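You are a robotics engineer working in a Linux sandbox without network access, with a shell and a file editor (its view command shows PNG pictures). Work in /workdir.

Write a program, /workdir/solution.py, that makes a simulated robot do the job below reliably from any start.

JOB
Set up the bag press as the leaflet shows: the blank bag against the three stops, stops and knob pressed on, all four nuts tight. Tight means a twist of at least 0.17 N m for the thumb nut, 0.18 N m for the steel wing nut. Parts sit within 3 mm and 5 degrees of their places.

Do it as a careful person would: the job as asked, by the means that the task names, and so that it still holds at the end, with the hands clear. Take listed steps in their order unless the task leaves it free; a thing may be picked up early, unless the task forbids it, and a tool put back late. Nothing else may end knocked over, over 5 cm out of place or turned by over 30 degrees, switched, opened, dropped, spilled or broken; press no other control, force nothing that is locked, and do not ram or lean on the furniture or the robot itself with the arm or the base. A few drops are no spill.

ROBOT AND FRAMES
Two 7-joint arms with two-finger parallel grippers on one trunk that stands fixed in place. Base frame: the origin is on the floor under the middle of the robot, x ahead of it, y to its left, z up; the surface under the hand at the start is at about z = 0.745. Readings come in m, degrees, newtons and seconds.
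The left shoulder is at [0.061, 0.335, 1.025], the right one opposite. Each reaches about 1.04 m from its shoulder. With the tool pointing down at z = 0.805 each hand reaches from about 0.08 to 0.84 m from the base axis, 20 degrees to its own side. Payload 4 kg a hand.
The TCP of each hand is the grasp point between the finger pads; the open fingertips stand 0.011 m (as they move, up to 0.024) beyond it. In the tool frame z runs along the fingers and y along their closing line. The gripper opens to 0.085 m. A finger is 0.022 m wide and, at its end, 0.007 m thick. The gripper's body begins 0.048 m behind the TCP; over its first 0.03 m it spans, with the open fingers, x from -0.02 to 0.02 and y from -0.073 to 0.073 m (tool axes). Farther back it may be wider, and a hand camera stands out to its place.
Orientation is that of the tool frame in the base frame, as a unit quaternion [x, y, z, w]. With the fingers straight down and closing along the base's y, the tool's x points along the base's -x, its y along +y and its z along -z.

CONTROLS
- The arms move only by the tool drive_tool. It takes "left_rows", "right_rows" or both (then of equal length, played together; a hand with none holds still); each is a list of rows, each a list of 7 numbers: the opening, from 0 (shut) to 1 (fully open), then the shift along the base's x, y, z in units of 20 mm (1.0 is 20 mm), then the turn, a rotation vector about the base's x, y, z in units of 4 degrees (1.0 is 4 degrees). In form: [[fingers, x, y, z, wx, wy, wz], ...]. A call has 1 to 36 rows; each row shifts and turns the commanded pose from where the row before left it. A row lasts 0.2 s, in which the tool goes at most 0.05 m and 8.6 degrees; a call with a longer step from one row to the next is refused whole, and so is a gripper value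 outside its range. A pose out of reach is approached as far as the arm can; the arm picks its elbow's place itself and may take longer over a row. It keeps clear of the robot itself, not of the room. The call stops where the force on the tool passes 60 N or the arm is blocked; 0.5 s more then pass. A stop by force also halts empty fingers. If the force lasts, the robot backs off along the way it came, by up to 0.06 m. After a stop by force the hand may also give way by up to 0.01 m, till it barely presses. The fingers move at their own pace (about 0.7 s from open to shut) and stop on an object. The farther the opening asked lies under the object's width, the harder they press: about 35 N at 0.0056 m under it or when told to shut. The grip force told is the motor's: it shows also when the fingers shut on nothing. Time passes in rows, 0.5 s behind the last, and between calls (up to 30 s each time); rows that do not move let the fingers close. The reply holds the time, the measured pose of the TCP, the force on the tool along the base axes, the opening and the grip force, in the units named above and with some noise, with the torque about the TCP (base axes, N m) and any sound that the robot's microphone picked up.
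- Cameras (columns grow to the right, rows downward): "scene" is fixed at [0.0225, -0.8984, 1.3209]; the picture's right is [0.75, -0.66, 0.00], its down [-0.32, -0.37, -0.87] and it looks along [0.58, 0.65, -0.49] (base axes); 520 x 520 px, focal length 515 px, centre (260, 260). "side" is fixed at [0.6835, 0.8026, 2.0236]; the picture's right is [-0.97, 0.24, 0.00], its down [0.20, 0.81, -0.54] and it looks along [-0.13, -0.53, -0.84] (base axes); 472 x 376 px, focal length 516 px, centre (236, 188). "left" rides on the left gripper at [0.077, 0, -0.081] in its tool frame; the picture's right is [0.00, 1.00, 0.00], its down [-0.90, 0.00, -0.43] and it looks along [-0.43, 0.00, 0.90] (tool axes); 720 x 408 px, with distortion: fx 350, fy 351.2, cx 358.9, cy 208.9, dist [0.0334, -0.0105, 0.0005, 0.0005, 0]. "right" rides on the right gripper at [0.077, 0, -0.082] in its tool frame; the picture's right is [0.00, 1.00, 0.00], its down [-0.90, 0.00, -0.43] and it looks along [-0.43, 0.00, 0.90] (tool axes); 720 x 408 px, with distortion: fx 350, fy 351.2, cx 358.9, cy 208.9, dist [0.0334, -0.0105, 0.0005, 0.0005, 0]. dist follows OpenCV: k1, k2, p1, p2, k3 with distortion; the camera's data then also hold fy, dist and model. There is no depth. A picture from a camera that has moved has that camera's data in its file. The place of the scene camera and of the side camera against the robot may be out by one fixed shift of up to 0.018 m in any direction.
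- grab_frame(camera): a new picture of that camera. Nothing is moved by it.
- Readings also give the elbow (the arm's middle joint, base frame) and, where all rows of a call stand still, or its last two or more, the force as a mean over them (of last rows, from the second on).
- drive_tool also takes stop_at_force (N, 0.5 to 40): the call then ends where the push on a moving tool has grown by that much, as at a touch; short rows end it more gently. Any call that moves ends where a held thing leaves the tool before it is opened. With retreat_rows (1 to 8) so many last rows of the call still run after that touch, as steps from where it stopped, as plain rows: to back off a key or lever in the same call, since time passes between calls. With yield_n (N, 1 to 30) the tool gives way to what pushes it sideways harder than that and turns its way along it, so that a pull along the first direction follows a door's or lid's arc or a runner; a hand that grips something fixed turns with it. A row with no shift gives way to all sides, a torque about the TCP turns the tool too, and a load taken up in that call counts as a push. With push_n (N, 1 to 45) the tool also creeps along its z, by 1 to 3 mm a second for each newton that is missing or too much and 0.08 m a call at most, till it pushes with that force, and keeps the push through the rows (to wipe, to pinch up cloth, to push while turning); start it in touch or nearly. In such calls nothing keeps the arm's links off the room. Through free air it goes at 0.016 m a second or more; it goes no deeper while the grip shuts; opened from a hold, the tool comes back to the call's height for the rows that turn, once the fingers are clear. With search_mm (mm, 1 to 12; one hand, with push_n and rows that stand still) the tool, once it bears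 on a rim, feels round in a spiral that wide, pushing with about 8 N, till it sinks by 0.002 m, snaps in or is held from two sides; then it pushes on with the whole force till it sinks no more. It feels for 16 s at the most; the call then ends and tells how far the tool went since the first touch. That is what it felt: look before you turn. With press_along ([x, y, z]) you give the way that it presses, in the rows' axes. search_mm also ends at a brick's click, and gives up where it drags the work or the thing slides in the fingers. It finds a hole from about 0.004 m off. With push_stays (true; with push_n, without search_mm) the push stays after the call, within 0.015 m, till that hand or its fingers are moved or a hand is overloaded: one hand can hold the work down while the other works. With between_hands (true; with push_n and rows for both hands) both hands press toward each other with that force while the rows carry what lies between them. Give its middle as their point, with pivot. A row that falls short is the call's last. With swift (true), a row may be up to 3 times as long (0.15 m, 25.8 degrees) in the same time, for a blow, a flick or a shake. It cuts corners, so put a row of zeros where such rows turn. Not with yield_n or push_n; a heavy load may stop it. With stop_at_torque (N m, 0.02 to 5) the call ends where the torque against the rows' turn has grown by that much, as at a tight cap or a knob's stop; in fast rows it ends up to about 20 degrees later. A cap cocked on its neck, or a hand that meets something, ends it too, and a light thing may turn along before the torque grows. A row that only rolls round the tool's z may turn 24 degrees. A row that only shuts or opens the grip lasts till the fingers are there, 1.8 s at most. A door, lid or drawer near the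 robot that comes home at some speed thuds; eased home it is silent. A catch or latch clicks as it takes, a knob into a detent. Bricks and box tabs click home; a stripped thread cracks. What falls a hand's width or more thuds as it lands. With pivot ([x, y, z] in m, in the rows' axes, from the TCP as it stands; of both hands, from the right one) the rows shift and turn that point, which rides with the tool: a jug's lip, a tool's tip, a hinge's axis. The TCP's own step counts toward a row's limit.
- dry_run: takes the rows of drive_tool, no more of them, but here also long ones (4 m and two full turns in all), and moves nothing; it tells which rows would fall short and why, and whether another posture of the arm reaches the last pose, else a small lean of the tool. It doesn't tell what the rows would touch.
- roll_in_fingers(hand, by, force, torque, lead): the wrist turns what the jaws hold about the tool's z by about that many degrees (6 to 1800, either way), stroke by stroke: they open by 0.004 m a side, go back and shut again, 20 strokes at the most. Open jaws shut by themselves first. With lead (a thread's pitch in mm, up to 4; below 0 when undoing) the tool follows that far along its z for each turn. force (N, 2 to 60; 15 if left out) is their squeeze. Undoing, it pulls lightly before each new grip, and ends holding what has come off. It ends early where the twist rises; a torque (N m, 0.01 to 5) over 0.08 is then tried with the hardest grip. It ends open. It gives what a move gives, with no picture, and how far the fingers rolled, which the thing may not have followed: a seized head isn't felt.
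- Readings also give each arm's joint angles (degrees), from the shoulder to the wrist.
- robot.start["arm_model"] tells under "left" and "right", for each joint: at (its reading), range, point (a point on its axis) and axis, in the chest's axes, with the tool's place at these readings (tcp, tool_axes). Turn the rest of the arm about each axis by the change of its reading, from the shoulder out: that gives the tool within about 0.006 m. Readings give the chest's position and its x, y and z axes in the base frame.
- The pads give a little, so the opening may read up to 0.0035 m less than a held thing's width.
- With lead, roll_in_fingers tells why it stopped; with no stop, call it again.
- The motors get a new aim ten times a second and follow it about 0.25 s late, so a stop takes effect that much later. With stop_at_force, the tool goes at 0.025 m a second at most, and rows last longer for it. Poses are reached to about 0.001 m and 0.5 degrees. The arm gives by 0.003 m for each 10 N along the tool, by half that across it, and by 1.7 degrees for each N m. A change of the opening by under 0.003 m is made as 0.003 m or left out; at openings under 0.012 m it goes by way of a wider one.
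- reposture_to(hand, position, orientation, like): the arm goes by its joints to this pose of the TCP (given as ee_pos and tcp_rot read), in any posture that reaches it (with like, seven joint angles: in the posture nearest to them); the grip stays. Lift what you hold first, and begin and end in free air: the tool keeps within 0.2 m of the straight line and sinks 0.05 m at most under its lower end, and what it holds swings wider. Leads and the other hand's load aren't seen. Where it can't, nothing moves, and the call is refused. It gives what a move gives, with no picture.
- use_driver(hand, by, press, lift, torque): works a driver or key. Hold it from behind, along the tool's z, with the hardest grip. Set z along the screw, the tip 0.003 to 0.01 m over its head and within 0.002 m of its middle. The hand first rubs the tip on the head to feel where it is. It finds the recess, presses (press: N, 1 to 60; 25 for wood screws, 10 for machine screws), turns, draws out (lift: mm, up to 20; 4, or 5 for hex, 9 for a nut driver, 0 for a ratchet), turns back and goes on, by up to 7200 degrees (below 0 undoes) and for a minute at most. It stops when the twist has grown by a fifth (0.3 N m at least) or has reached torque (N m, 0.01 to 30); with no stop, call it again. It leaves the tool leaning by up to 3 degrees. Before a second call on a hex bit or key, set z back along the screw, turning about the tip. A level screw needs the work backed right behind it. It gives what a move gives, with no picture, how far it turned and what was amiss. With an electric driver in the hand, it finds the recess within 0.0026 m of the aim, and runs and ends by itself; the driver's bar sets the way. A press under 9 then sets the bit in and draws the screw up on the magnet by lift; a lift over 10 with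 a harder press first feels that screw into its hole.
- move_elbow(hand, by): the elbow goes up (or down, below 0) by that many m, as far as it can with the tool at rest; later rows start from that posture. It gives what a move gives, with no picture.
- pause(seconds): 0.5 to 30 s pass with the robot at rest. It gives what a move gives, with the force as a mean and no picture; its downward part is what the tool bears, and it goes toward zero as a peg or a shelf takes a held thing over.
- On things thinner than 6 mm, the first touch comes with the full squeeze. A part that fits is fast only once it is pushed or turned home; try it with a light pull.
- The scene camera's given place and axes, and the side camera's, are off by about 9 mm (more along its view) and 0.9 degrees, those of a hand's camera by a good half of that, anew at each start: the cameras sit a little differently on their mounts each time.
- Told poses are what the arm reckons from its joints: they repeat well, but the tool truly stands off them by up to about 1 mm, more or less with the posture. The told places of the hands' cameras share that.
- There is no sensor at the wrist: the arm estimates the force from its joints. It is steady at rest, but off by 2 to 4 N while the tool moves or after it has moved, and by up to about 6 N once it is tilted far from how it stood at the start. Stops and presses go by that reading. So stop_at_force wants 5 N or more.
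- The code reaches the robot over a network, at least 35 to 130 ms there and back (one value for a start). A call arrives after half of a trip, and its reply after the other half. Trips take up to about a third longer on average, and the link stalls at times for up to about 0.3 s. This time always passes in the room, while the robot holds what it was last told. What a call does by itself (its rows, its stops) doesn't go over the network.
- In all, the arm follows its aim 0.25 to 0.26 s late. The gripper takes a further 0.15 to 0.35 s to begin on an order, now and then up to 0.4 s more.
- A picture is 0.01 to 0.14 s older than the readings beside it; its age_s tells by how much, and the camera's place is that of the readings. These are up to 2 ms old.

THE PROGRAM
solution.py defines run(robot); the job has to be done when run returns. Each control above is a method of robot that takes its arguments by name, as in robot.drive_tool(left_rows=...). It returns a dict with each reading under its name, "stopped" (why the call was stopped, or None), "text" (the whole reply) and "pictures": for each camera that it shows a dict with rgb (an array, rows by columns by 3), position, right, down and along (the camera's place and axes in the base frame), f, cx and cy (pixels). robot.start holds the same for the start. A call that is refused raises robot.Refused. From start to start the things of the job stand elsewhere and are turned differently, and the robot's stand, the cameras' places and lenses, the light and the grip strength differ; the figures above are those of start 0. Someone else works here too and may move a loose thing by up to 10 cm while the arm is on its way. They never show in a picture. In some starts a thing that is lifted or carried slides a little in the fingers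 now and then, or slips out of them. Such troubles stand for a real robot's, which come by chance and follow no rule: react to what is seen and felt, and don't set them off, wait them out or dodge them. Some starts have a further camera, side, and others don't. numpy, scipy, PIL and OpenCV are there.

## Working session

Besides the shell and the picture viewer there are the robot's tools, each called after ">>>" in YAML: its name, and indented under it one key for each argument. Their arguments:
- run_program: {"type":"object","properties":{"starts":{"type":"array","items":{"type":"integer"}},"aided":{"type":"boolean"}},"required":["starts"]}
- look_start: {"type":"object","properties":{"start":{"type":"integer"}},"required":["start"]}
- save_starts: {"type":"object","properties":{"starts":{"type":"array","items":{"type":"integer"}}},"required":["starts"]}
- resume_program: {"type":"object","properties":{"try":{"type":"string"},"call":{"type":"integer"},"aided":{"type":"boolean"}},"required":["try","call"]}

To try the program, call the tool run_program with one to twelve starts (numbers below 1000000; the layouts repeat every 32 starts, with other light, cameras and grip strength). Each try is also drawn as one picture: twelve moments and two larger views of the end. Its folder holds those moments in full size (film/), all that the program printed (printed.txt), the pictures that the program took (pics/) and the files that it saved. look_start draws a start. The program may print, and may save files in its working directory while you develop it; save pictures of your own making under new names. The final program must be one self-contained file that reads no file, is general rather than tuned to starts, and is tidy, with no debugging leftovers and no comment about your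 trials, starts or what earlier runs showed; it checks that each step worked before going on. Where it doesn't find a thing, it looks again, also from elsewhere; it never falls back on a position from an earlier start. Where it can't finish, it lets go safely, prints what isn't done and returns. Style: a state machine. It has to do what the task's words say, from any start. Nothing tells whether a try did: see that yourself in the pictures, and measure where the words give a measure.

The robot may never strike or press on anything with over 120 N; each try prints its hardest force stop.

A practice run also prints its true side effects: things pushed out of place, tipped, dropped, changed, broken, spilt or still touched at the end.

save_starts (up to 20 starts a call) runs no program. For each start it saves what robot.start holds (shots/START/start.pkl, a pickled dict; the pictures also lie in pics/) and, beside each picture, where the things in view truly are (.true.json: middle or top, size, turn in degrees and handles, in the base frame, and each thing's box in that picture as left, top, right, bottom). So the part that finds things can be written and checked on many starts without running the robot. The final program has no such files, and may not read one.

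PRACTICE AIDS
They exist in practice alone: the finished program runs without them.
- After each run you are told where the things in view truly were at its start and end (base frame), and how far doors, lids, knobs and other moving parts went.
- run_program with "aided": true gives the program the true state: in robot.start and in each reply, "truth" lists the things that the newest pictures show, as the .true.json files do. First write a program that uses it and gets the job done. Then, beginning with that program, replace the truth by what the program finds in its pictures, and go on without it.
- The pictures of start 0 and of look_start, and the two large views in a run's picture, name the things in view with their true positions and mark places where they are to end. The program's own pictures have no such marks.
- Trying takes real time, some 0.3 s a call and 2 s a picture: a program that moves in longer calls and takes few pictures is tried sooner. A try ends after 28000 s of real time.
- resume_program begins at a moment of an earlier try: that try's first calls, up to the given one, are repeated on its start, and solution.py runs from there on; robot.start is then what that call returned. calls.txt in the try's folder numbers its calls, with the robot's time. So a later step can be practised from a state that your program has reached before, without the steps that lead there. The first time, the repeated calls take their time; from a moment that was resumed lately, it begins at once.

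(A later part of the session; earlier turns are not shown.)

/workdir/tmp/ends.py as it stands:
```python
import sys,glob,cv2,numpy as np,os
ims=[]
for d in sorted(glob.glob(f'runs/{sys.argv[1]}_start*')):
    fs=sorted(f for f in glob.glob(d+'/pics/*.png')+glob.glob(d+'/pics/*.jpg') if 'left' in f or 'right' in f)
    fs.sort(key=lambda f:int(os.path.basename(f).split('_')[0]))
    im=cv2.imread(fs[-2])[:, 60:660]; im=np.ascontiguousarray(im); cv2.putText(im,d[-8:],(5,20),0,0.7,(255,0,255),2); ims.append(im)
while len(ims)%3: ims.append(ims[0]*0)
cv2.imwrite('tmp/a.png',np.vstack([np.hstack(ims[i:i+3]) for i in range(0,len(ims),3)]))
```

View /workdir/tmp/a.png

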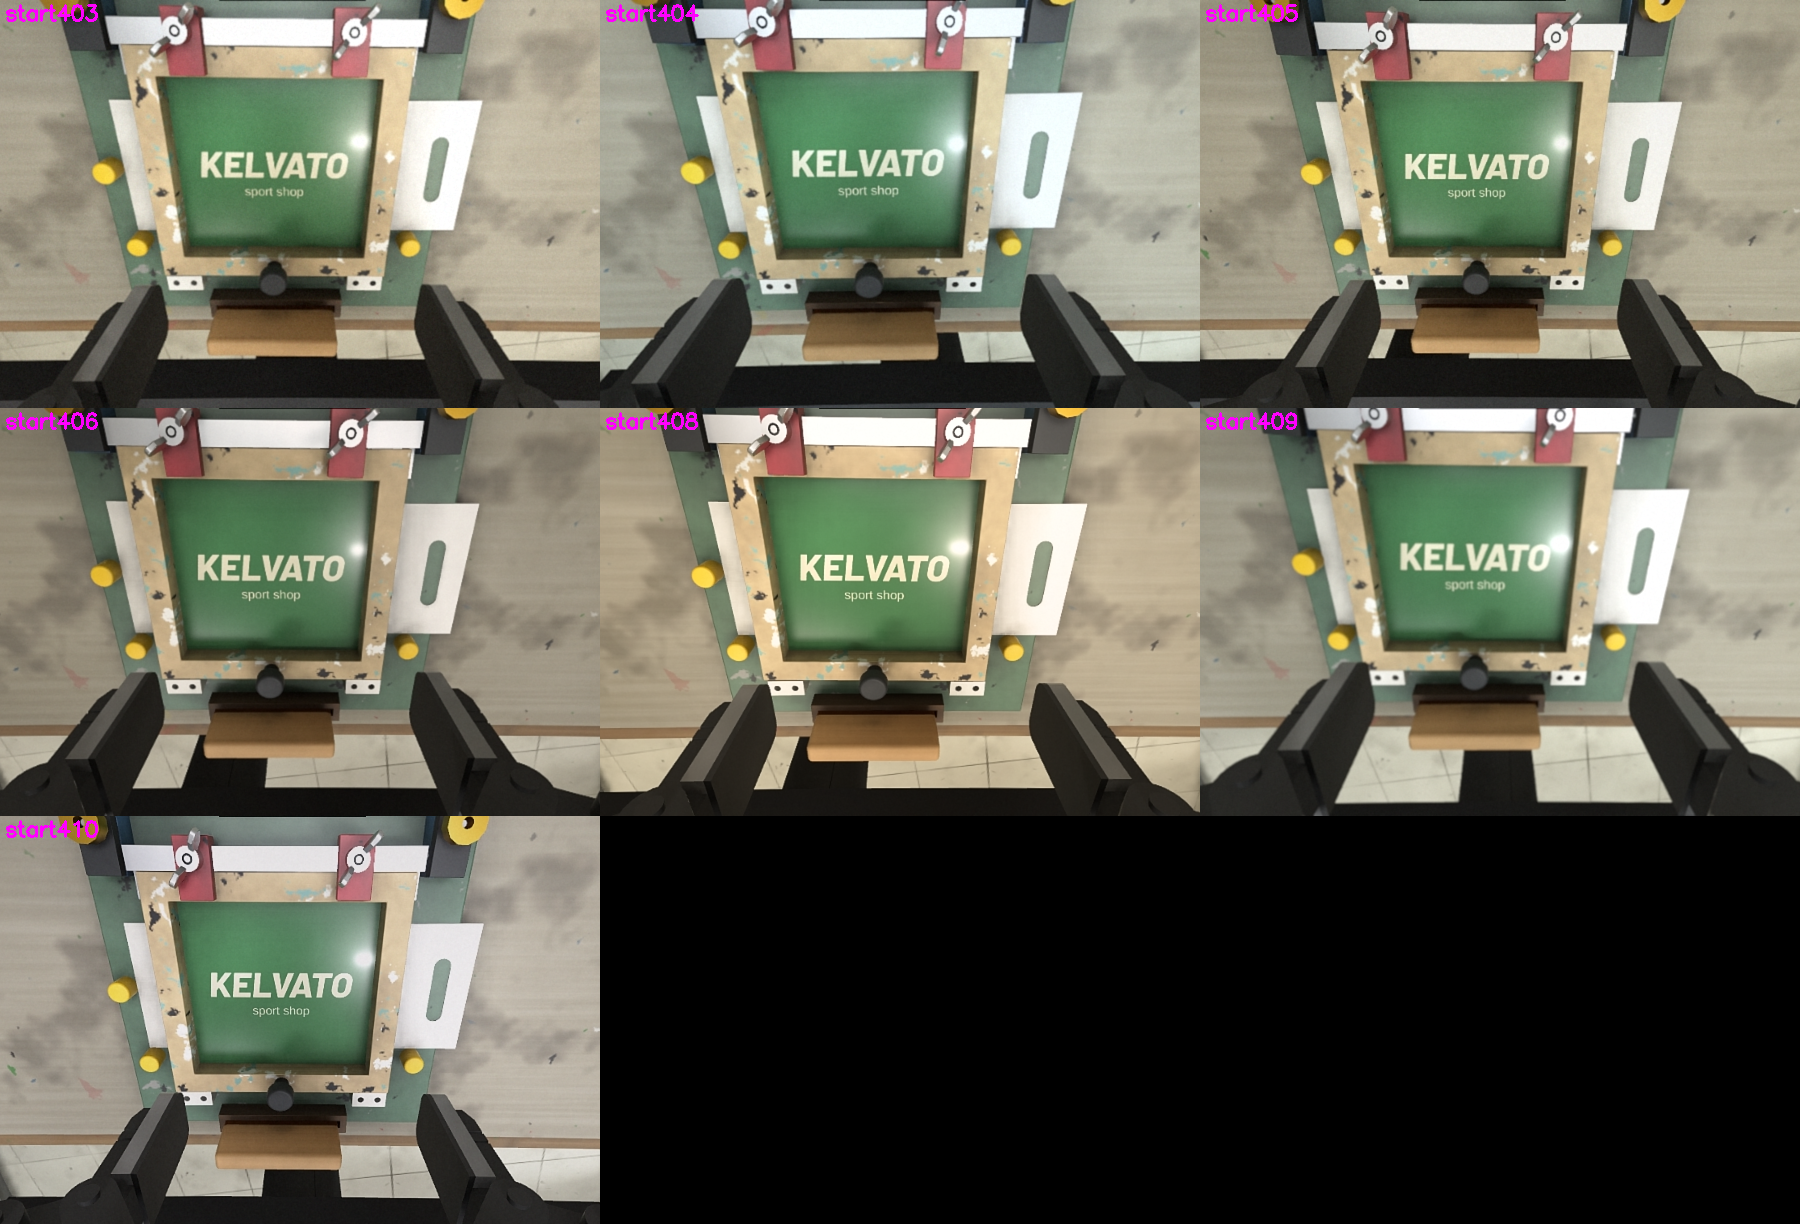

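>>> run_program:
  starts: [411,412,427,430,431,432,439]

```text
start 411: the program ran to its end; ended at 1643 s after 865 calls; force stops 0; side effects: none; picture: runs/067_start411/film.png
truly, at the start (base frame, m): screen rest middle [0.543, -0.533, 0.765], turned 19.0 degrees; screen rest middle [0.509, -0.307, 0.765], turned -13.0 degrees; hinge block middle [0.492, -0.471, 0.764], turned 5.0 degrees; hinge block middle [0.587, -0.28, 0.764], turned 175.0 degrees; hinge bar middle [0.538, 0.232, 0.776], turned -90.0 degrees; hinge keeper middle [0.459, -0.547, 0.758], turned 59.0 degrees; hinge keeper middle [0.66, -0.419, 0.758], turned -139.0 degrees; flat paper bag middle [0.604, 0.24, 0.815], turned -90.0 degrees; small printing screen middle [0.395, 0.232, 0.768], turned -90.0 degrees; clamp jaw middle [0.429, -0.432, 0.759], turned -90.0 degrees; clamp jaw middle [0.429, -0.494, 0.759], turned -90.0 degrees; small squeegee middle [0.597, -0.39, 0.789], turned -90.0 degrees; register stop middle [0.31, -0.295, 0.763], turned -90.0 degrees; register stop middle [0.264, -0.369, 0.763], turned -143.0 degrees; register stop middle [0.28, -0.418, 0.763], turned -175.0 degrees; thumb nut middle [0.401, -0.283, 0.762], turned 161.0 degrees
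truly, at the end (base frame, m): screen rest middle [0.35, -0.162, 0.783], turned -90.0 degrees; screen rest middle [0.35, 0.004, 0.783], turned -90.0 degrees; hinge block middle [0.564, -0.198, 0.782], turned -89.0 degrees; hinge block middle [0.565, 0.039, 0.782], turned -90.0 degrees; hinge bar middle [0.539, -0.079, 0.794], turned -90.0 degrees; hinge keeper middle [0.565, -0.198, 0.797], turned -90.0 degrees; hinge keeper middle [0.565, 0.038, 0.797], turned -90.0 degrees; flat paper bag middle [0.444, -0.098, 0.773], turned -90.0 degrees; small printing screen middle [0.445, -0.077, 0.789], turned -90.0 degrees; clamp jaw middle [0.543, -0.023, 0.795], turned -91.0 degrees; clamp jaw middle [0.542, -0.133, 0.795], turned -91.0 degrees; small squeegee middle [0.308, -0.079, 0.807], turned 91.0 degrees; register stop middle [0.447, 0.056, 0.781], turned 66.0 degrees; register stop middle [0.377, 0.043, 0.781], turned -106.0 degrees; register stop middle [0.377, -0.201, 0.781], turned -126.0 degrees; thumb nut middle [0.568, 0.038, 0.81], turned 53.0 degrees
The bag press is set up.

start 412: the program ran to its end; ended at 1594 s after 847 calls; force stops 0; side effects: none; picture: runs/067_start412/film.png
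truly, at the start (base frame, m): screen rest middle [0.57, -0.24, 0.765], turned -139.0 degrees; screen rest middle [0.634, -0.334, 0.765], turned 178.0 degrees; hinge block middle [0.71, -0.219, 0.764], turned -55.0 degrees; hinge block middle [0.698, -0.324, 0.764], turned 15.0 degrees; hinge bar middle [0.688, 0.282, 0.776], turned -90.0 degrees; hinge keeper middle [0.673, -0.432, 0.758], turned 78.0 degrees; hinge keeper middle [0.807, -0.308, 0.758], turned -86.0 degrees; flat paper bag middle [0.754, 0.29, 0.815], turned -90.0 degrees; small printing screen middle [0.545, 0.268, 0.768], turned 176.0 degrees; clamp jaw middle [0.579, -0.382, 0.759], turned -90.0 degrees; clamp jaw middle [0.579, -0.444, 0.759], turned -90.0 degrees; small squeegee middle [0.73, -0.471, 0.787], turned -86.0 degrees; register stop middle [0.448, -0.271, 0.763], turned -45.0 degrees; register stop middle [0.422, -0.335, 0.763], turned -97.0 degrees; register stop middle [0.42, -0.387, 0.763], turned -115.0 degrees; thumb nut middle [0.517, -0.245, 0.762], turned -90.0 degrees
truly, at the end (base frame, m): screen rest middle [0.501, 0.054, 0.783], turned -90.0 degrees; screen rest middle [0.501, -0.112, 0.783], turned -90.0 degrees; hinge block middle [0.716, 0.089, 0.782], turned -92.0 degrees; hinge block middle [0.715, -0.148, 0.782], turned -90.0 degrees; hinge bar middle [0.689, -0.03, 0.794], turned -90.0 degrees; hinge keeper middle [0.716, -0.148, 0.797], turned -91.0 degrees; hinge keeper middle [0.715, 0.088, 0.797], turned -91.0 degrees; flat paper bag middle [0.595, -0.048, 0.773], turned -90.0 degrees; small printing screen middle [0.596, -0.029, 0.789], turned -90.0 degrees; clamp jaw middle [0.694, 0.024, 0.795], turned -90.0 degrees; clamp jaw middle [0.694, -0.086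, 0.795], turned -90.0 degrees; small squeegee middle [0.459, -0.029, 0.807], turned 90.0 degrees; register stop middle [0.597, 0.105, 0.781], turned 14.0 degrees; register stop middle [0.528, -0.151, 0.781], turned -112.0 degrees; register stop middle [0.528, 0.093, 0.781], turned -60.0 degrees; thumb nut middle [0.718, 0.088, 0.81], turned -119.0 degrees
stop: it has been moved
stop: it is not where it was seen
The bag press is set up.

start 427: the program ran to its end; ended at 2501 s after 1164 calls; force stops 0; side effects: none; picture: runs/067_start427/film.png
truly, at the start (base frame, m): screen rest middle [0.867, -0.384, 0.765], turned -110.0 degrees; screen rest middle [0.515, -0.566, 0.761], turned 151.0 degrees; hinge block middle [0.742, -0.282, 0.764], turned 47.0 degrees; hinge block middle [0.664, -0.27, 0.764], turned -167.0 degrees; hinge bar middle [0.738, 0.232, 0.776], turned -90.0 degrees; hinge keeper middle [0.745, -0.536, 0.758], turned 33.0 degrees; hinge keeper middle [0.698, -0.427, 0.758], turned 39.0 degrees; flat paper bag middle [0.804, 0.24, 0.815], turned -90.0 degrees; small printing screen middle [0.562, 0.303, 0.768], turned -105.0 degrees; clamp jaw middle [0.629, -0.432, 0.759], turned -90.0 degrees; clamp jaw middle [0.629, -0.494, 0.759], turned -90.0 degrees; small squeegee middle [0.797, -0.39, 0.789], turned -90.0 degrees; register stop middle [0.5, -0.29, 0.763], turned -157.0 degrees; register stop middle [0.467, -0.345, 0.763], turned -167.0 degrees; register stop middle [0.51, -0.384, 0.763], turned 114.0 degrees; thumb nut middle [0.597, -0.274, 0.762], turned 8.0 degrees
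truly, at the end (base frame, m): screen rest middle [0.536, -0.044, 0.783], turned -83.0 degrees; screen rest middle [0.555, -0.209, 0.783], turned -83.0 degrees; hinge block middle [0.745, 0.016, 0.782], turned -83.0 degrees; hinge block middle [0.773, -0.219, 0.782], turned -83.0 degrees; hinge bar middle [0.733, -0.104, 0.794], turned -83.0 degrees; hinge keeper middle [0.773, -0.219, 0.797], turned -83.0 degrees; hinge keeper middle [0.745, 0.016, 0.797], turned -83.0 degrees; flat paper bag middle [0.641, -0.134, 0.773], turned -83.0 degrees; small printing screen middle [0.641, -0.115, 0.789], turned -83.0 degrees; clamp jaw middle [0.73, -0.049, 0.795], turned -83.0 degrees; clamp jaw middle [0.743, -0.158, 0.795], turned -82.0 degrees; small squeegee middle [0.504, -0.132, 0.807], turned 97.0 degrees; register stop middle [0.626, 0.019, 0.781], turned -50.0 degrees; register stop middle [0.558, -0.002, 0.781], turned -44.0 degrees; register stop middle [0.587, -0.244, 0.781], turned 98.0 degrees; thumb nut middle [0.748, 0.016, 0.81], turned 93.0 degrees
stop: it slipped out of the fingers
screen: it slipped out of the fingers
screen: it slipped out of the fingers
screen: it meets something on its way in
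The bag press is set up.

start 430: the program ran to its end; ended at 2299 s after 1105 calls; force stops 0; side effects: none; picture: runs/067_start430/film.png
truly, at the start (base frame, m): screen rest middle [0.694, -0.135, 0.765], turned -109.0 degrees; screen rest middle [0.8, -0.347, 0.765], turned -81.0 degrees; hinge block middle [0.756, -0.133, 0.764], turned -12.0 degrees; hinge block middle [0.757, -0.409, 0.762], turned -57.0 degrees; hinge bar middle [0.738, 0.382, 0.776], turned -90.0 degrees; hinge keeper middle [0.603, -0.202, 0.758], turned 16.0 degrees; hinge keeper middle [0.887, -0.268, 0.758], turned 26.0 degrees; flat paper bag middle [0.804, 0.39, 0.815], turned -90.0 degrees; small printing screen middle [0.571, 0.399, 0.768], turned 1.0 degrees; clamp jaw middle [0.629, -0.282, 0.759], turned -90.0 degrees; clamp jaw middle [0.629, -0.344, 0.759], turned -90.0 degrees; small squeegee middle [0.797, -0.24, 0.789], turned -90.0 degrees; register stop middle [0.51, -0.145, 0.763], turned -90.0 degrees; register stop middle [0.473, -0.179, 0.763], turned 8.0 degrees; register stop middle [0.519, -0.285, 0.763], turned -128.0 degrees; thumb nut middle [0.599, -0.12, 0.762], turned 30.0 degrees
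truly, at the end (base frame, m): screen rest middle [0.55, 0.154, 0.783], turned -90.0 degrees; screen rest middle [0.55, -0.013, 0.783], turned -90.0 degrees; hinge block middle [0.765, 0.189, 0.782], turned -93.0 degrees; hinge block middle [0.765, -0.048, 0.782], turned -90.0 degrees; hinge bar middle [0.738, 0.071, 0.794], turned -90.0 degrees; hinge keeper middle [0.765, 0.189, 0.797], turned -90.0 degrees; hinge keeper middle [0.765, -0.048, 0.797], turned -90.0 degrees; flat paper bag middle [0.644, 0.051, 0.773], turned -90.0 degrees; small printing screen middle [0.645, 0.071, 0.789], turned -90.0 degrees; clamp jaw middle [0.742, 0.126, 0.795], turned -90.0 degrees; clamp jaw middle [0.743, 0.016, 0.795], turned -92.0 degrees; small squeegee middle [0.508, 0.071, 0.807], turned -91.0 degrees; register stop middle [0.647, 0.205, 0.781], turned -31.0 degrees; register stop middle [0.577, 0.192, 0.781], turned 149.0 degrees; register stop middle [0.578, -0.052, 0.781], turned 144.0 degrees; thumb nut middle [0.768, 0.188, 0.81], turned 58.0 degrees
The bag press is set up.

start 431: the program ran to its end; ended at 2503 s after 1175 calls; force stops 0; side effects: none; picture: runs/067_start431/film.png
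truly, at the start (base frame, m): screen rest middle [0.652, -0.207, 0.765], turned -95.0 degrees; screen rest middle [0.693, -0.427, 0.765], turned -154.0 degrees; hinge block middle [0.696, -0.279, 0.764], turned -106.0 degrees; hinge block middle [0.763, -0.456, 0.764], turned 171.0 degrees; hinge bar middle [0.88, 0.336, 0.776], turned 96.0 degrees; hinge keeper middle [0.762, -0.231, 0.758], turned -155.0 degrees; hinge keeper middle [0.525, -0.505, 0.757], turned -62.0 degrees; flat paper bag middle [0.804, 0.29, 0.815], turned -90.0 degrees; small printing screen middle [0.595, 0.282, 0.768], turned -90.0 degrees; clamp jaw middle [0.629, -0.382, 0.759], turned -90.0 degrees; clamp jaw middle [0.629, -0.444, 0.759], turned -90.0 degrees; small squeegee middle [0.833, -0.444, 0.787], turned -72.0 degrees; register stop middle [0.514, -0.227, 0.763], turned -163.0 degrees; register stop middle [0.485, -0.279, 0.763], turned 83.0 degrees; register stop middle [0.536, -0.354, 0.763], turned -179.0 degrees; thumb nut middle [0.578, -0.225, 0.762], turned -69.0 degrees
truly, at the end (base frame, m): screen rest middle [0.55, 0.053, 0.783], turned -91.0 degrees; screen rest middle [0.551, -0.113, 0.783], turned -90.0 degrees; hinge block middle [0.765, 0.088, 0.782], turned -90.0 degrees; hinge block middle [0.765, -0.149, 0.782], turned -89.0 degrees; hinge bar middle [0.739, -0.031, 0.794], turned -90.0 degrees; hinge keeper middle [0.765, 0.088, 0.797], turned -90.0 degrees; hinge keeper middle [0.765, -0.149, 0.797], turned -88.0 degrees; flat paper bag middle [0.644, -0.049, 0.773], turned -90.0 degrees; small printing screen middle [0.646, -0.031, 0.789], turned -90.0 degrees; clamp jaw middle [0.743, 0.023, 0.795], turned -90.0 degrees; clamp jaw middle [0.743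, -0.086, 0.795], turned -91.0 degrees; small squeegee middle [0.507, -0.031, 0.807], turned 90.0 degrees; register stop middle [0.578, -0.152, 0.781], turned -9.0 degrees; register stop middle [0.647, 0.105, 0.781], turned 68.0 degrees; register stop middle [0.578, 0.092, 0.781], turned 149.0 degrees; thumb nut middle [0.768, 0.088, 0.81], turned -26.0 degrees
stop: it slipped out of the fingers
stop: it slipped out of the fingers
stop: it slipped out of the fingers
screen: it does not sit at its place
The bag press is set up.

start 432: the program ran to its end; ended at 2895 s after 1363 calls; force stops 0; side effects: none; picture: runs/067_start432/film.png
truly, at the start (base frame, m): screen rest middle [0.71, -0.352, 0.765], turned 91.0 degrees; screen rest middle [0.79, -0.398, 0.765], turned 140.0 degrees; hinge block middle [0.696, -0.192, 0.764], turned -23.0 degrees; hinge block middle [0.64, -0.275, 0.764], turned 138.0 degrees; hinge bar middle [0.738, 0.332, 0.776], turned -90.0 degrees; hinge keeper middle [0.867, -0.355, 0.758], turned 147.0 degrees; hinge keeper middle [0.897, -0.274, 0.758], turned 93.0 degrees; flat paper bag middle [0.804, 0.34, 0.815], turned -90.0 degrees; small printing screen middle [0.578, 0.357, 0.768], turned -68.0 degrees; clamp jaw middle [0.629, -0.332, 0.759], turned -90.0 degrees; clamp jaw middle [0.629, -0.394, 0.759], turned -90.0 degrees; small squeegee middle [0.775, -0.228, 0.787], turned -127.0 degrees; register stop middle [0.51, -0.195, 0.763], turned -90.0 degrees; register stop middle [0.507, -0.236, 0.763], turned 95.0 degrees; register stop middle [0.51, -0.293, 0.763], turned 121.0 degrees; thumb nut middle [0.567, -0.21, 0.762], turned 24.0 degrees
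truly, at the end (base frame, m): screen rest middle [0.55, 0.103, 0.783], turned -90.0 degrees; screen rest middle [0.55, -0.063, 0.783], turned -90.0 degrees; hinge block middle [0.765, 0.139, 0.782], turned -91.0 degrees; hinge block middle [0.765, -0.098, 0.782], turned -87.0 degrees; hinge bar middle [0.739, 0.022, 0.794], turned -90.0 degrees; hinge keeper middle [0.765, 0.139, 0.797], turned -91.0 degrees; hinge keeper middle [0.765, -0.098, 0.797], turned -90.0 degrees; flat paper bag middle [0.644, 0.002, 0.773], turned -90.0 degrees; small printing screen middle [0.645, 0.022, 0.789], turned -90.0 degrees; clamp jaw middle [0.742, -0.033, 0.795], turned -91.0 degrees; clamp jaw middle [0.743, 0.077, 0.795], turned -90.0 degrees; small squeegee middle [0.507, 0.022, 0.807], turned 90.0 degrees; register stop middle [0.577, -0.101, 0.781], turned -148.0 degrees; register stop middle [0.647, 0.155, 0.781], turned 170.0 degrees; register stop middle [0.578, 0.142, 0.781], turned -133.0 degrees; thumb nut middle [0.768, 0.138, 0.81], turned 75.0 degrees
stop: it slipped out of the fingers
hinge bar: it does not sit at its place
keeper: the fingers met something on their way down
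keeper: it has twisted in the fingers
keeper: the fingers met something on their way down
keeper: the fingers met something on their way down
keeper: the fingers met something on their way down
jaw: it slipped out of the fingers
squeegee: the arm found no way
squeegee: the arm found no way
The bag press is set up.

start 439: the program ran to its end; ended at 2097 s after 1000 calls; force stops 0; side effects: none; picture: runs/067_start439/film.png
truly, at the start (base frame, m): screen rest middle [0.829, -0.552, 0.765], turned 174.0 degrees; screen rest middle [0.773, -0.332, 0.765], turned -148.0 degrees; hinge block middle [0.638, -0.388, 0.764], turned 53.0 degrees; hinge block middle [0.899, -0.428, 0.764], turned 127.0 degrees; hinge bar middle [0.738, 0.182, 0.776], turned -90.0 degrees; hinge keeper middle [0.758, -0.442, 0.758], turned -176.0 degrees; hinge keeper middle [0.744, -0.562, 0.758], turned 36.0 degrees; flat paper bag middle [0.804, 0.19, 0.815], turned -90.0 degrees; small printing screen middle [0.595, 0.182, 0.768], turned -90.0 degrees; clamp jaw middle [0.629, -0.482, 0.759], turned -90.0 degrees; clamp jaw middle [0.629, -0.544, 0.759], turned -90.0 degrees; small squeegee middle [0.881, -0.484, 0.787], turned 173.0 degrees; register stop middle [0.487, -0.364, 0.763], turned -70.0 degrees; register stop middle [0.47, -0.433, 0.763], turned -15.0 degrees; register stop middle [0.471, -0.513, 0.763], turned 7.0 degrees; thumb nut middle [0.567, -0.345, 0.762], turned -90.0 degrees
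truly, at the end (base frame, m): screen rest middle [0.551, -0.214, 0.783], turned -90.0 degrees; screen rest middle [0.55, -0.048, 0.783], turned -89.0 degrees; hinge block middle [0.764, -0.012, 0.782], turned -93.0 degrees; hinge block middle [0.766, -0.248, 0.782], turned -90.0 degrees; hinge bar middle [0.739, -0.129, 0.794], turned -90.0 degrees; hinge keeper middle [0.764, -0.012, 0.797], turned -92.0 degrees; hinge keeper middle [0.765, -0.248, 0.797], turned -90.0 degrees; flat paper bag middle [0.643, -0.149, 0.773], turned -90.0 degrees; small printing screen middle [0.646, -0.13, 0.789], turned -90.0 degrees; clamp jaw middle [0.742, -0.075, 0.795], turned -90.0 degrees; clamp jaw middle [0.743, -0.184, 0.795], turned -90.0 degrees; small squeegee middle [0.509, -0.13, 0.807], turned -90.0 degrees; register stop middle [0.647, 0.004, 0.781], turned 15.0 degrees; register stop middle [0.577, -0.009, 0.781], turned 67.0 degrees; register stop middle [0.578, -0.253, 0.781], turned 115.0 degrees; thumb nut middle [0.768, -0.012, 0.81], turned -6.0 degrees
hinge block: no hand can take the hinge block
The bag press is set up.
```

```bash
cd /workdir && ./py tmp/ends.py 067; ls runs/067_start427 runs/067_start427/film; cat runs/067_start427/printed.txt; ls runs/067_start427/pics | wc -l
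```

```text
runs/067_start427:
calls.txt
film
film.png
pics
printed.txt
solution.py

runs/067_start427/film:
00_0s.png
01_62s.png
02_156s.png
03_254s.png
04_403s.png
05_628s.png
06_865s.png
07_1127s.png
08_1400s.png
09_1725s.png
10_2125s.png
11_2501s.png
stop: it slipped out of the fingers
screen: it slipped out of the fingers
screen: it slipped out of the fingers
screen: it meets something on its way in
The bag press is set up.
414
```

View /workdir/tmp/a.png

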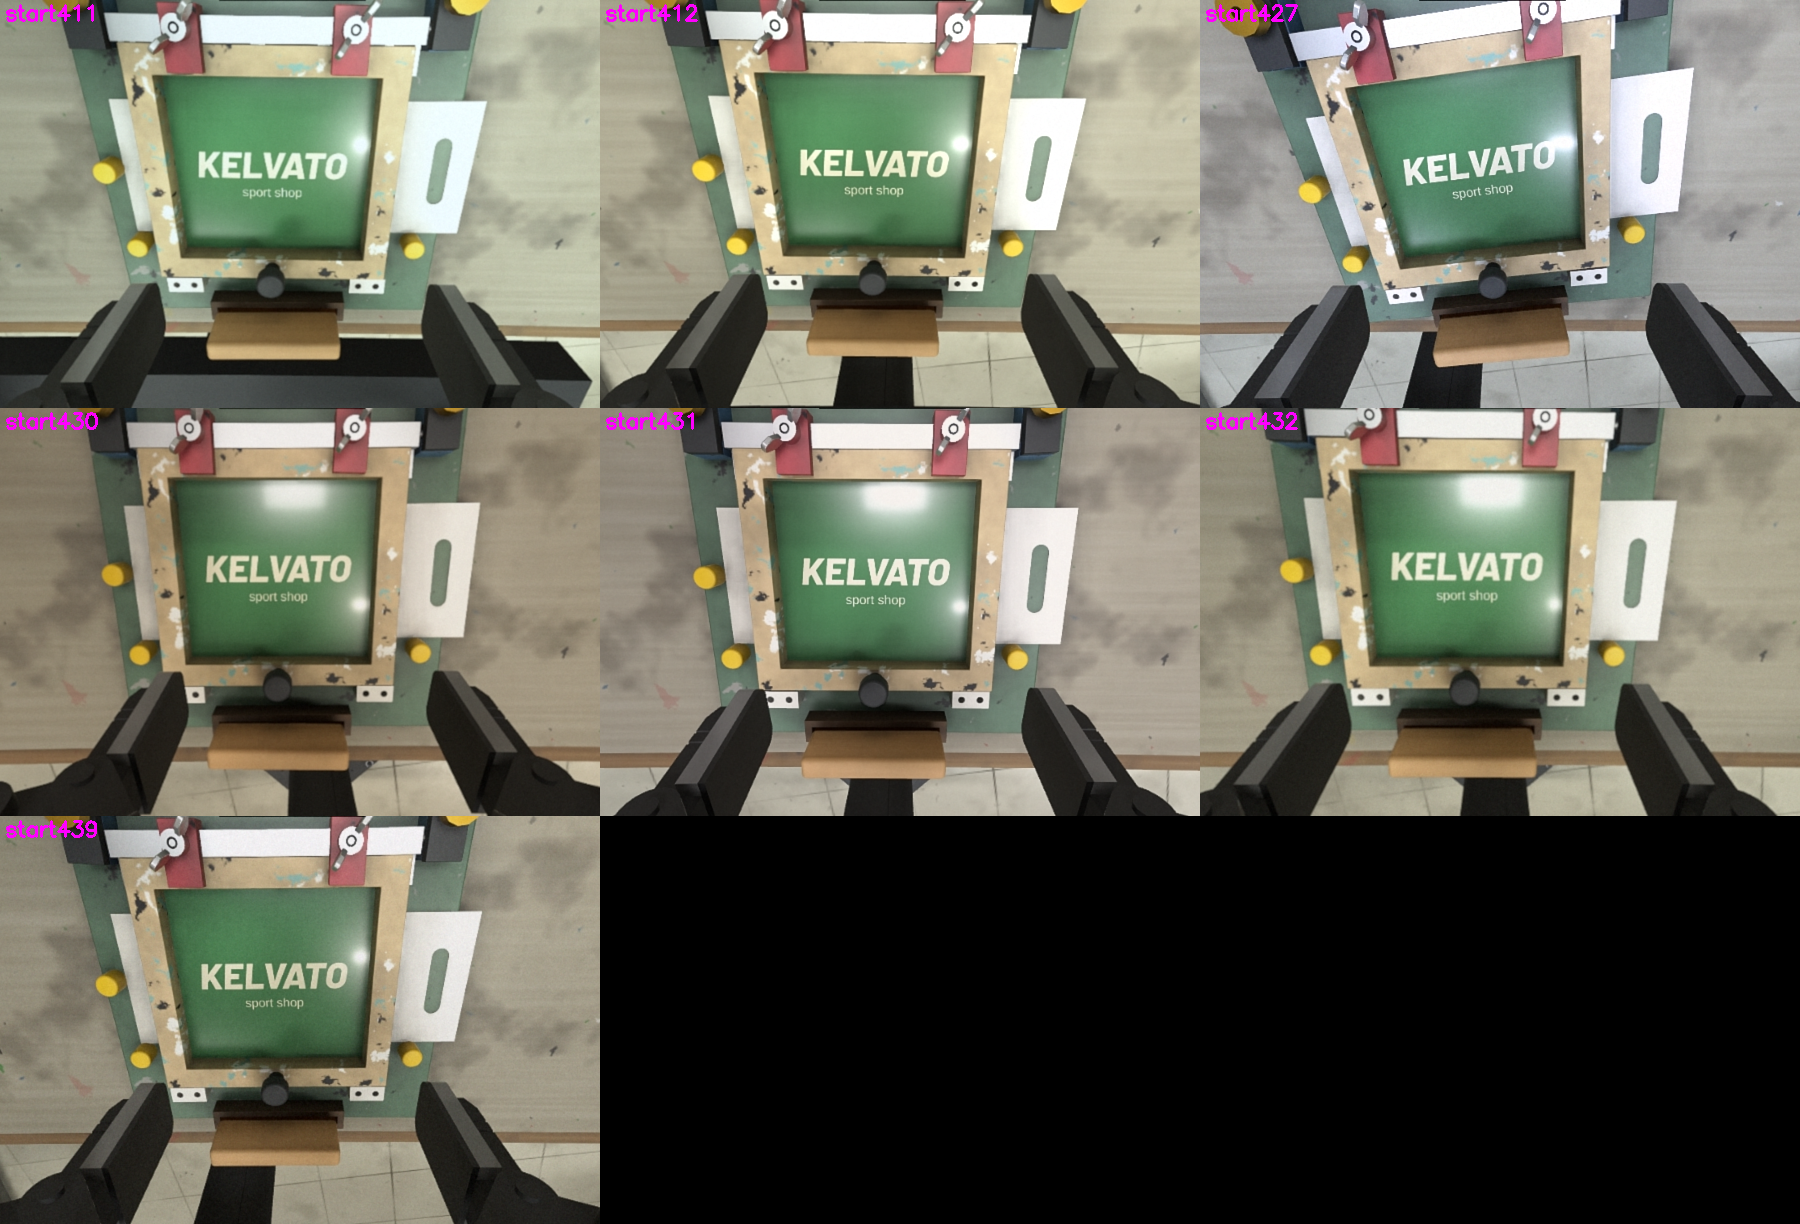

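View /workdir/runs/067_start427/film.png

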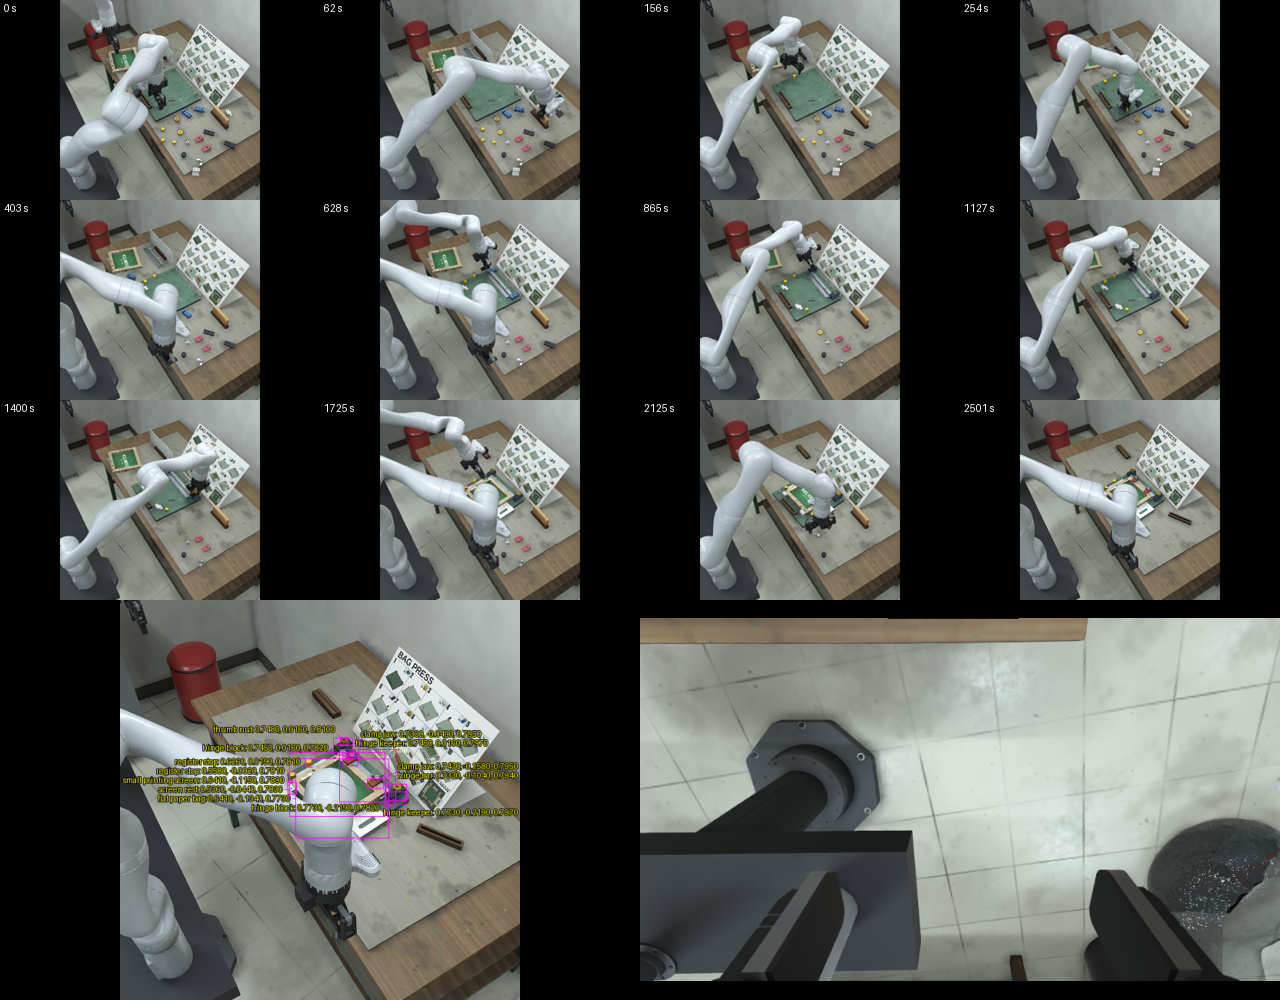

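```bash
cd /workdir && head -5 runs/067_start427/calls.txt | cut -c1-250; wc -l runs/067_start427/calls.txt; ls runs/067_start427/pics | grep png | tr '\n' ' ' | cut -c1-4000; cat runs/067_start427/pics/$(ls runs/067_start427/pics | grep json | tail -1)
```

```text
1 7.8 s reposture_to
2 8.3 s grab_frame
3 15.8 s reposture_to
4 16.3 s grab_frame
5 20.4 s drive_tool
1164 runs/067_start427/calls.txt
000_left.png 000_right.png 000_scene.png 000_side.png 003_left.png 006_right.png 008_left.png 011_left.png 013_left.png 016_left.png 018_left.png 021_left.png 023_left.png 026_left.png 030_right.png 033_right.png 035_right.png 038_right.png 040_right.png 043_right.png 046_right.png 048_right.png 051_right.png 053_right.png 056_right.png 063_right.png 075_right.png 077_right.png 079_right.png 082_right.png 084_right.png 091_right.png 1014_right.png 1016_right.png 1018_right.png 1020_right.png 1022_right.png 1028_right.png 1035_right.png 1037_right.png 103_right.png 1041_right.png 1049_right.png 1056_right.png 1058_right.png 105_right.png 1060_right.png 1067_right.png 107_right.png 109_right.png 112_right.png 1151_right.png 1153_right.png 1155_right.png 1157_right.png 1160_right.png 1166_right.png 1178_right.png 1180_right.png 1182_right.png 1184_right.png 1186_right.png 1192_right.png 1198_right.png 119_right.png 1200_right.png 1202_right.png 1208_right.png 1223_right.png 1225_right.png 1227_right.png 1229_right.png 124_right.png 126_right.png 129_right.png 135_right.png 146_right.png 148_right.png 151_right.png 153_right.png 155_right.png 162_right.png 169_right.png 171_right.png 173_right.png 179_right.png 187_right.png 189_right.png 191_right.png 194_right.png 196_right.png 202_right.png 210_right.png 212_right.png 214_right.png 216_right.png 218_right.png 226_right.png 234_left.png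 236_left.png 238_left.png 244_left.png 253_left.png 255_left.png 259_right.png 261_right.png 263_right.png 269_right.png 278_right.png 280_right.png 283_left.png 285_left.png 288_left.png 294_left.png 301_right.png 304_right.png 306_right.png 312_right.png 326_right.png 328_right.png 330_right.png 332_right.png 334_right.png 341_right.png 348_left.png 350_left.png 352_left.png 359_left.png 367_left.png 369_left.png 372_right.png 374_right.png 377_right.png 383_right.png 390_right.png 392_right.png 394_right.png 401_right.png 409_right.png 411_right.png 413_right.png 415_right.png 417_right.png 424_right.png 600_right.png 602_right.png 604_right.png 606_right.png 608_right.png 614_right.png 712_right.png 714_right.png 717_left.png 719_left.png 721_left.png 745_left.png 747_left.png 754_right.png 756_right.png 763_right.png 765_right.png 769_left.png 771_left.png 773_left.png 775_left.png 777_left.png 783_left.png 785_left.png 787_left.png 789_left.png 791_left.png 798_left.png 800_left.png 802_left.png 804_left.png 806_left.png 808_left.png 810_left.png 812_left.png 814_left.png 821_left.png 837_left.png 839_left.png 841_left.png 843_left.png 845_left.png 851_left.png 867_left.png 869_left.png 871_left.png 874_left.png 877_right.png 879_right.png 881_right.png 887_right.png 894_right.png 896_right.png 898_right.png 900_right.png 902_right.png 908_right.png 917_right.png 920_right.png 922_right.png 924_right.png 926_right.png 932_right.png 
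{"position": [0.7453, -0.0461, 0.9558], "right": [0.1125, -0.9936, 0.0044], "down": [-0.9581, -0.1073, 0.2656], "along": [-0.2635, -0.0341, -0.9641], "f": 350.0, "cx": 358.9, "cy": 208.9, "fy": 351.2, "dist": [0.0334, -0.0105, 0.0005, 0.0005, 0], "model": "radial", "age_s": 0.027}
```

```bash
cd /workdir; cat tmp/ends.py
```

```text
import sys,glob,cv2,numpy as np,os
ims=[]
for d in sorted(glob.glob(f'runs/{sys.argv[1]}_start*')):
    fs=sorted(f for f in glob.glob(d+'/pics/*.png')+glob.glob(d+'/pics/*.jpg') if 'left' in f or 'right' in f)
    fs.sort(key=lambda f:int(os.path.basename(f).split('_')[0]))
    im=cv2.imread(fs[-2])[:, 60:660]; im=np.ascontiguousarray(im); cv2.putText(im,d[-8:],(5,20),0,0.7,(255,0,255),2); ims.append(im)
while len(ims)%3: ims.append(ims[0]*0)
cv2.imwrite('tmp/a.png',np.vstack([np.hstack(ims[i:i+3]) for i in range(0,len(ims),3)]))
```

```bash
cd /workdir && cat > tmp/sheet.py <<'EOF'
import sys,glob,cv2,numpy as np,os
d=sys.argv[1]; ns=[int(x) for x in sys.argv[2:]]
ims=[]
for n in ns:
    f=glob.glob(f'{d}/pics/{n:03d}_*.png')[0]
    im=cv2.resize(cv2.imread(f),(480,272)); cv2.putText(im,os.path.basename(f)[:-4],(5,20),0,0.7,(255,0,255),2); ims.append(im)
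while len(ims)%4: ims.append(ims[0]*0)
cv2.imwrite('tmp/a.png',np.vstack([np.hstack(ims[i:i+4]) for i in range(0,len(ims),4)]))
EOF
./py tmp/sheet.py runs/067_start427 714 745 747 756 769 775 783 785 789 791 798 800 804 808 814 821 837 843 851 867 869 874 894 917 924 1014 1020 1151
```

```text
(no output)
```

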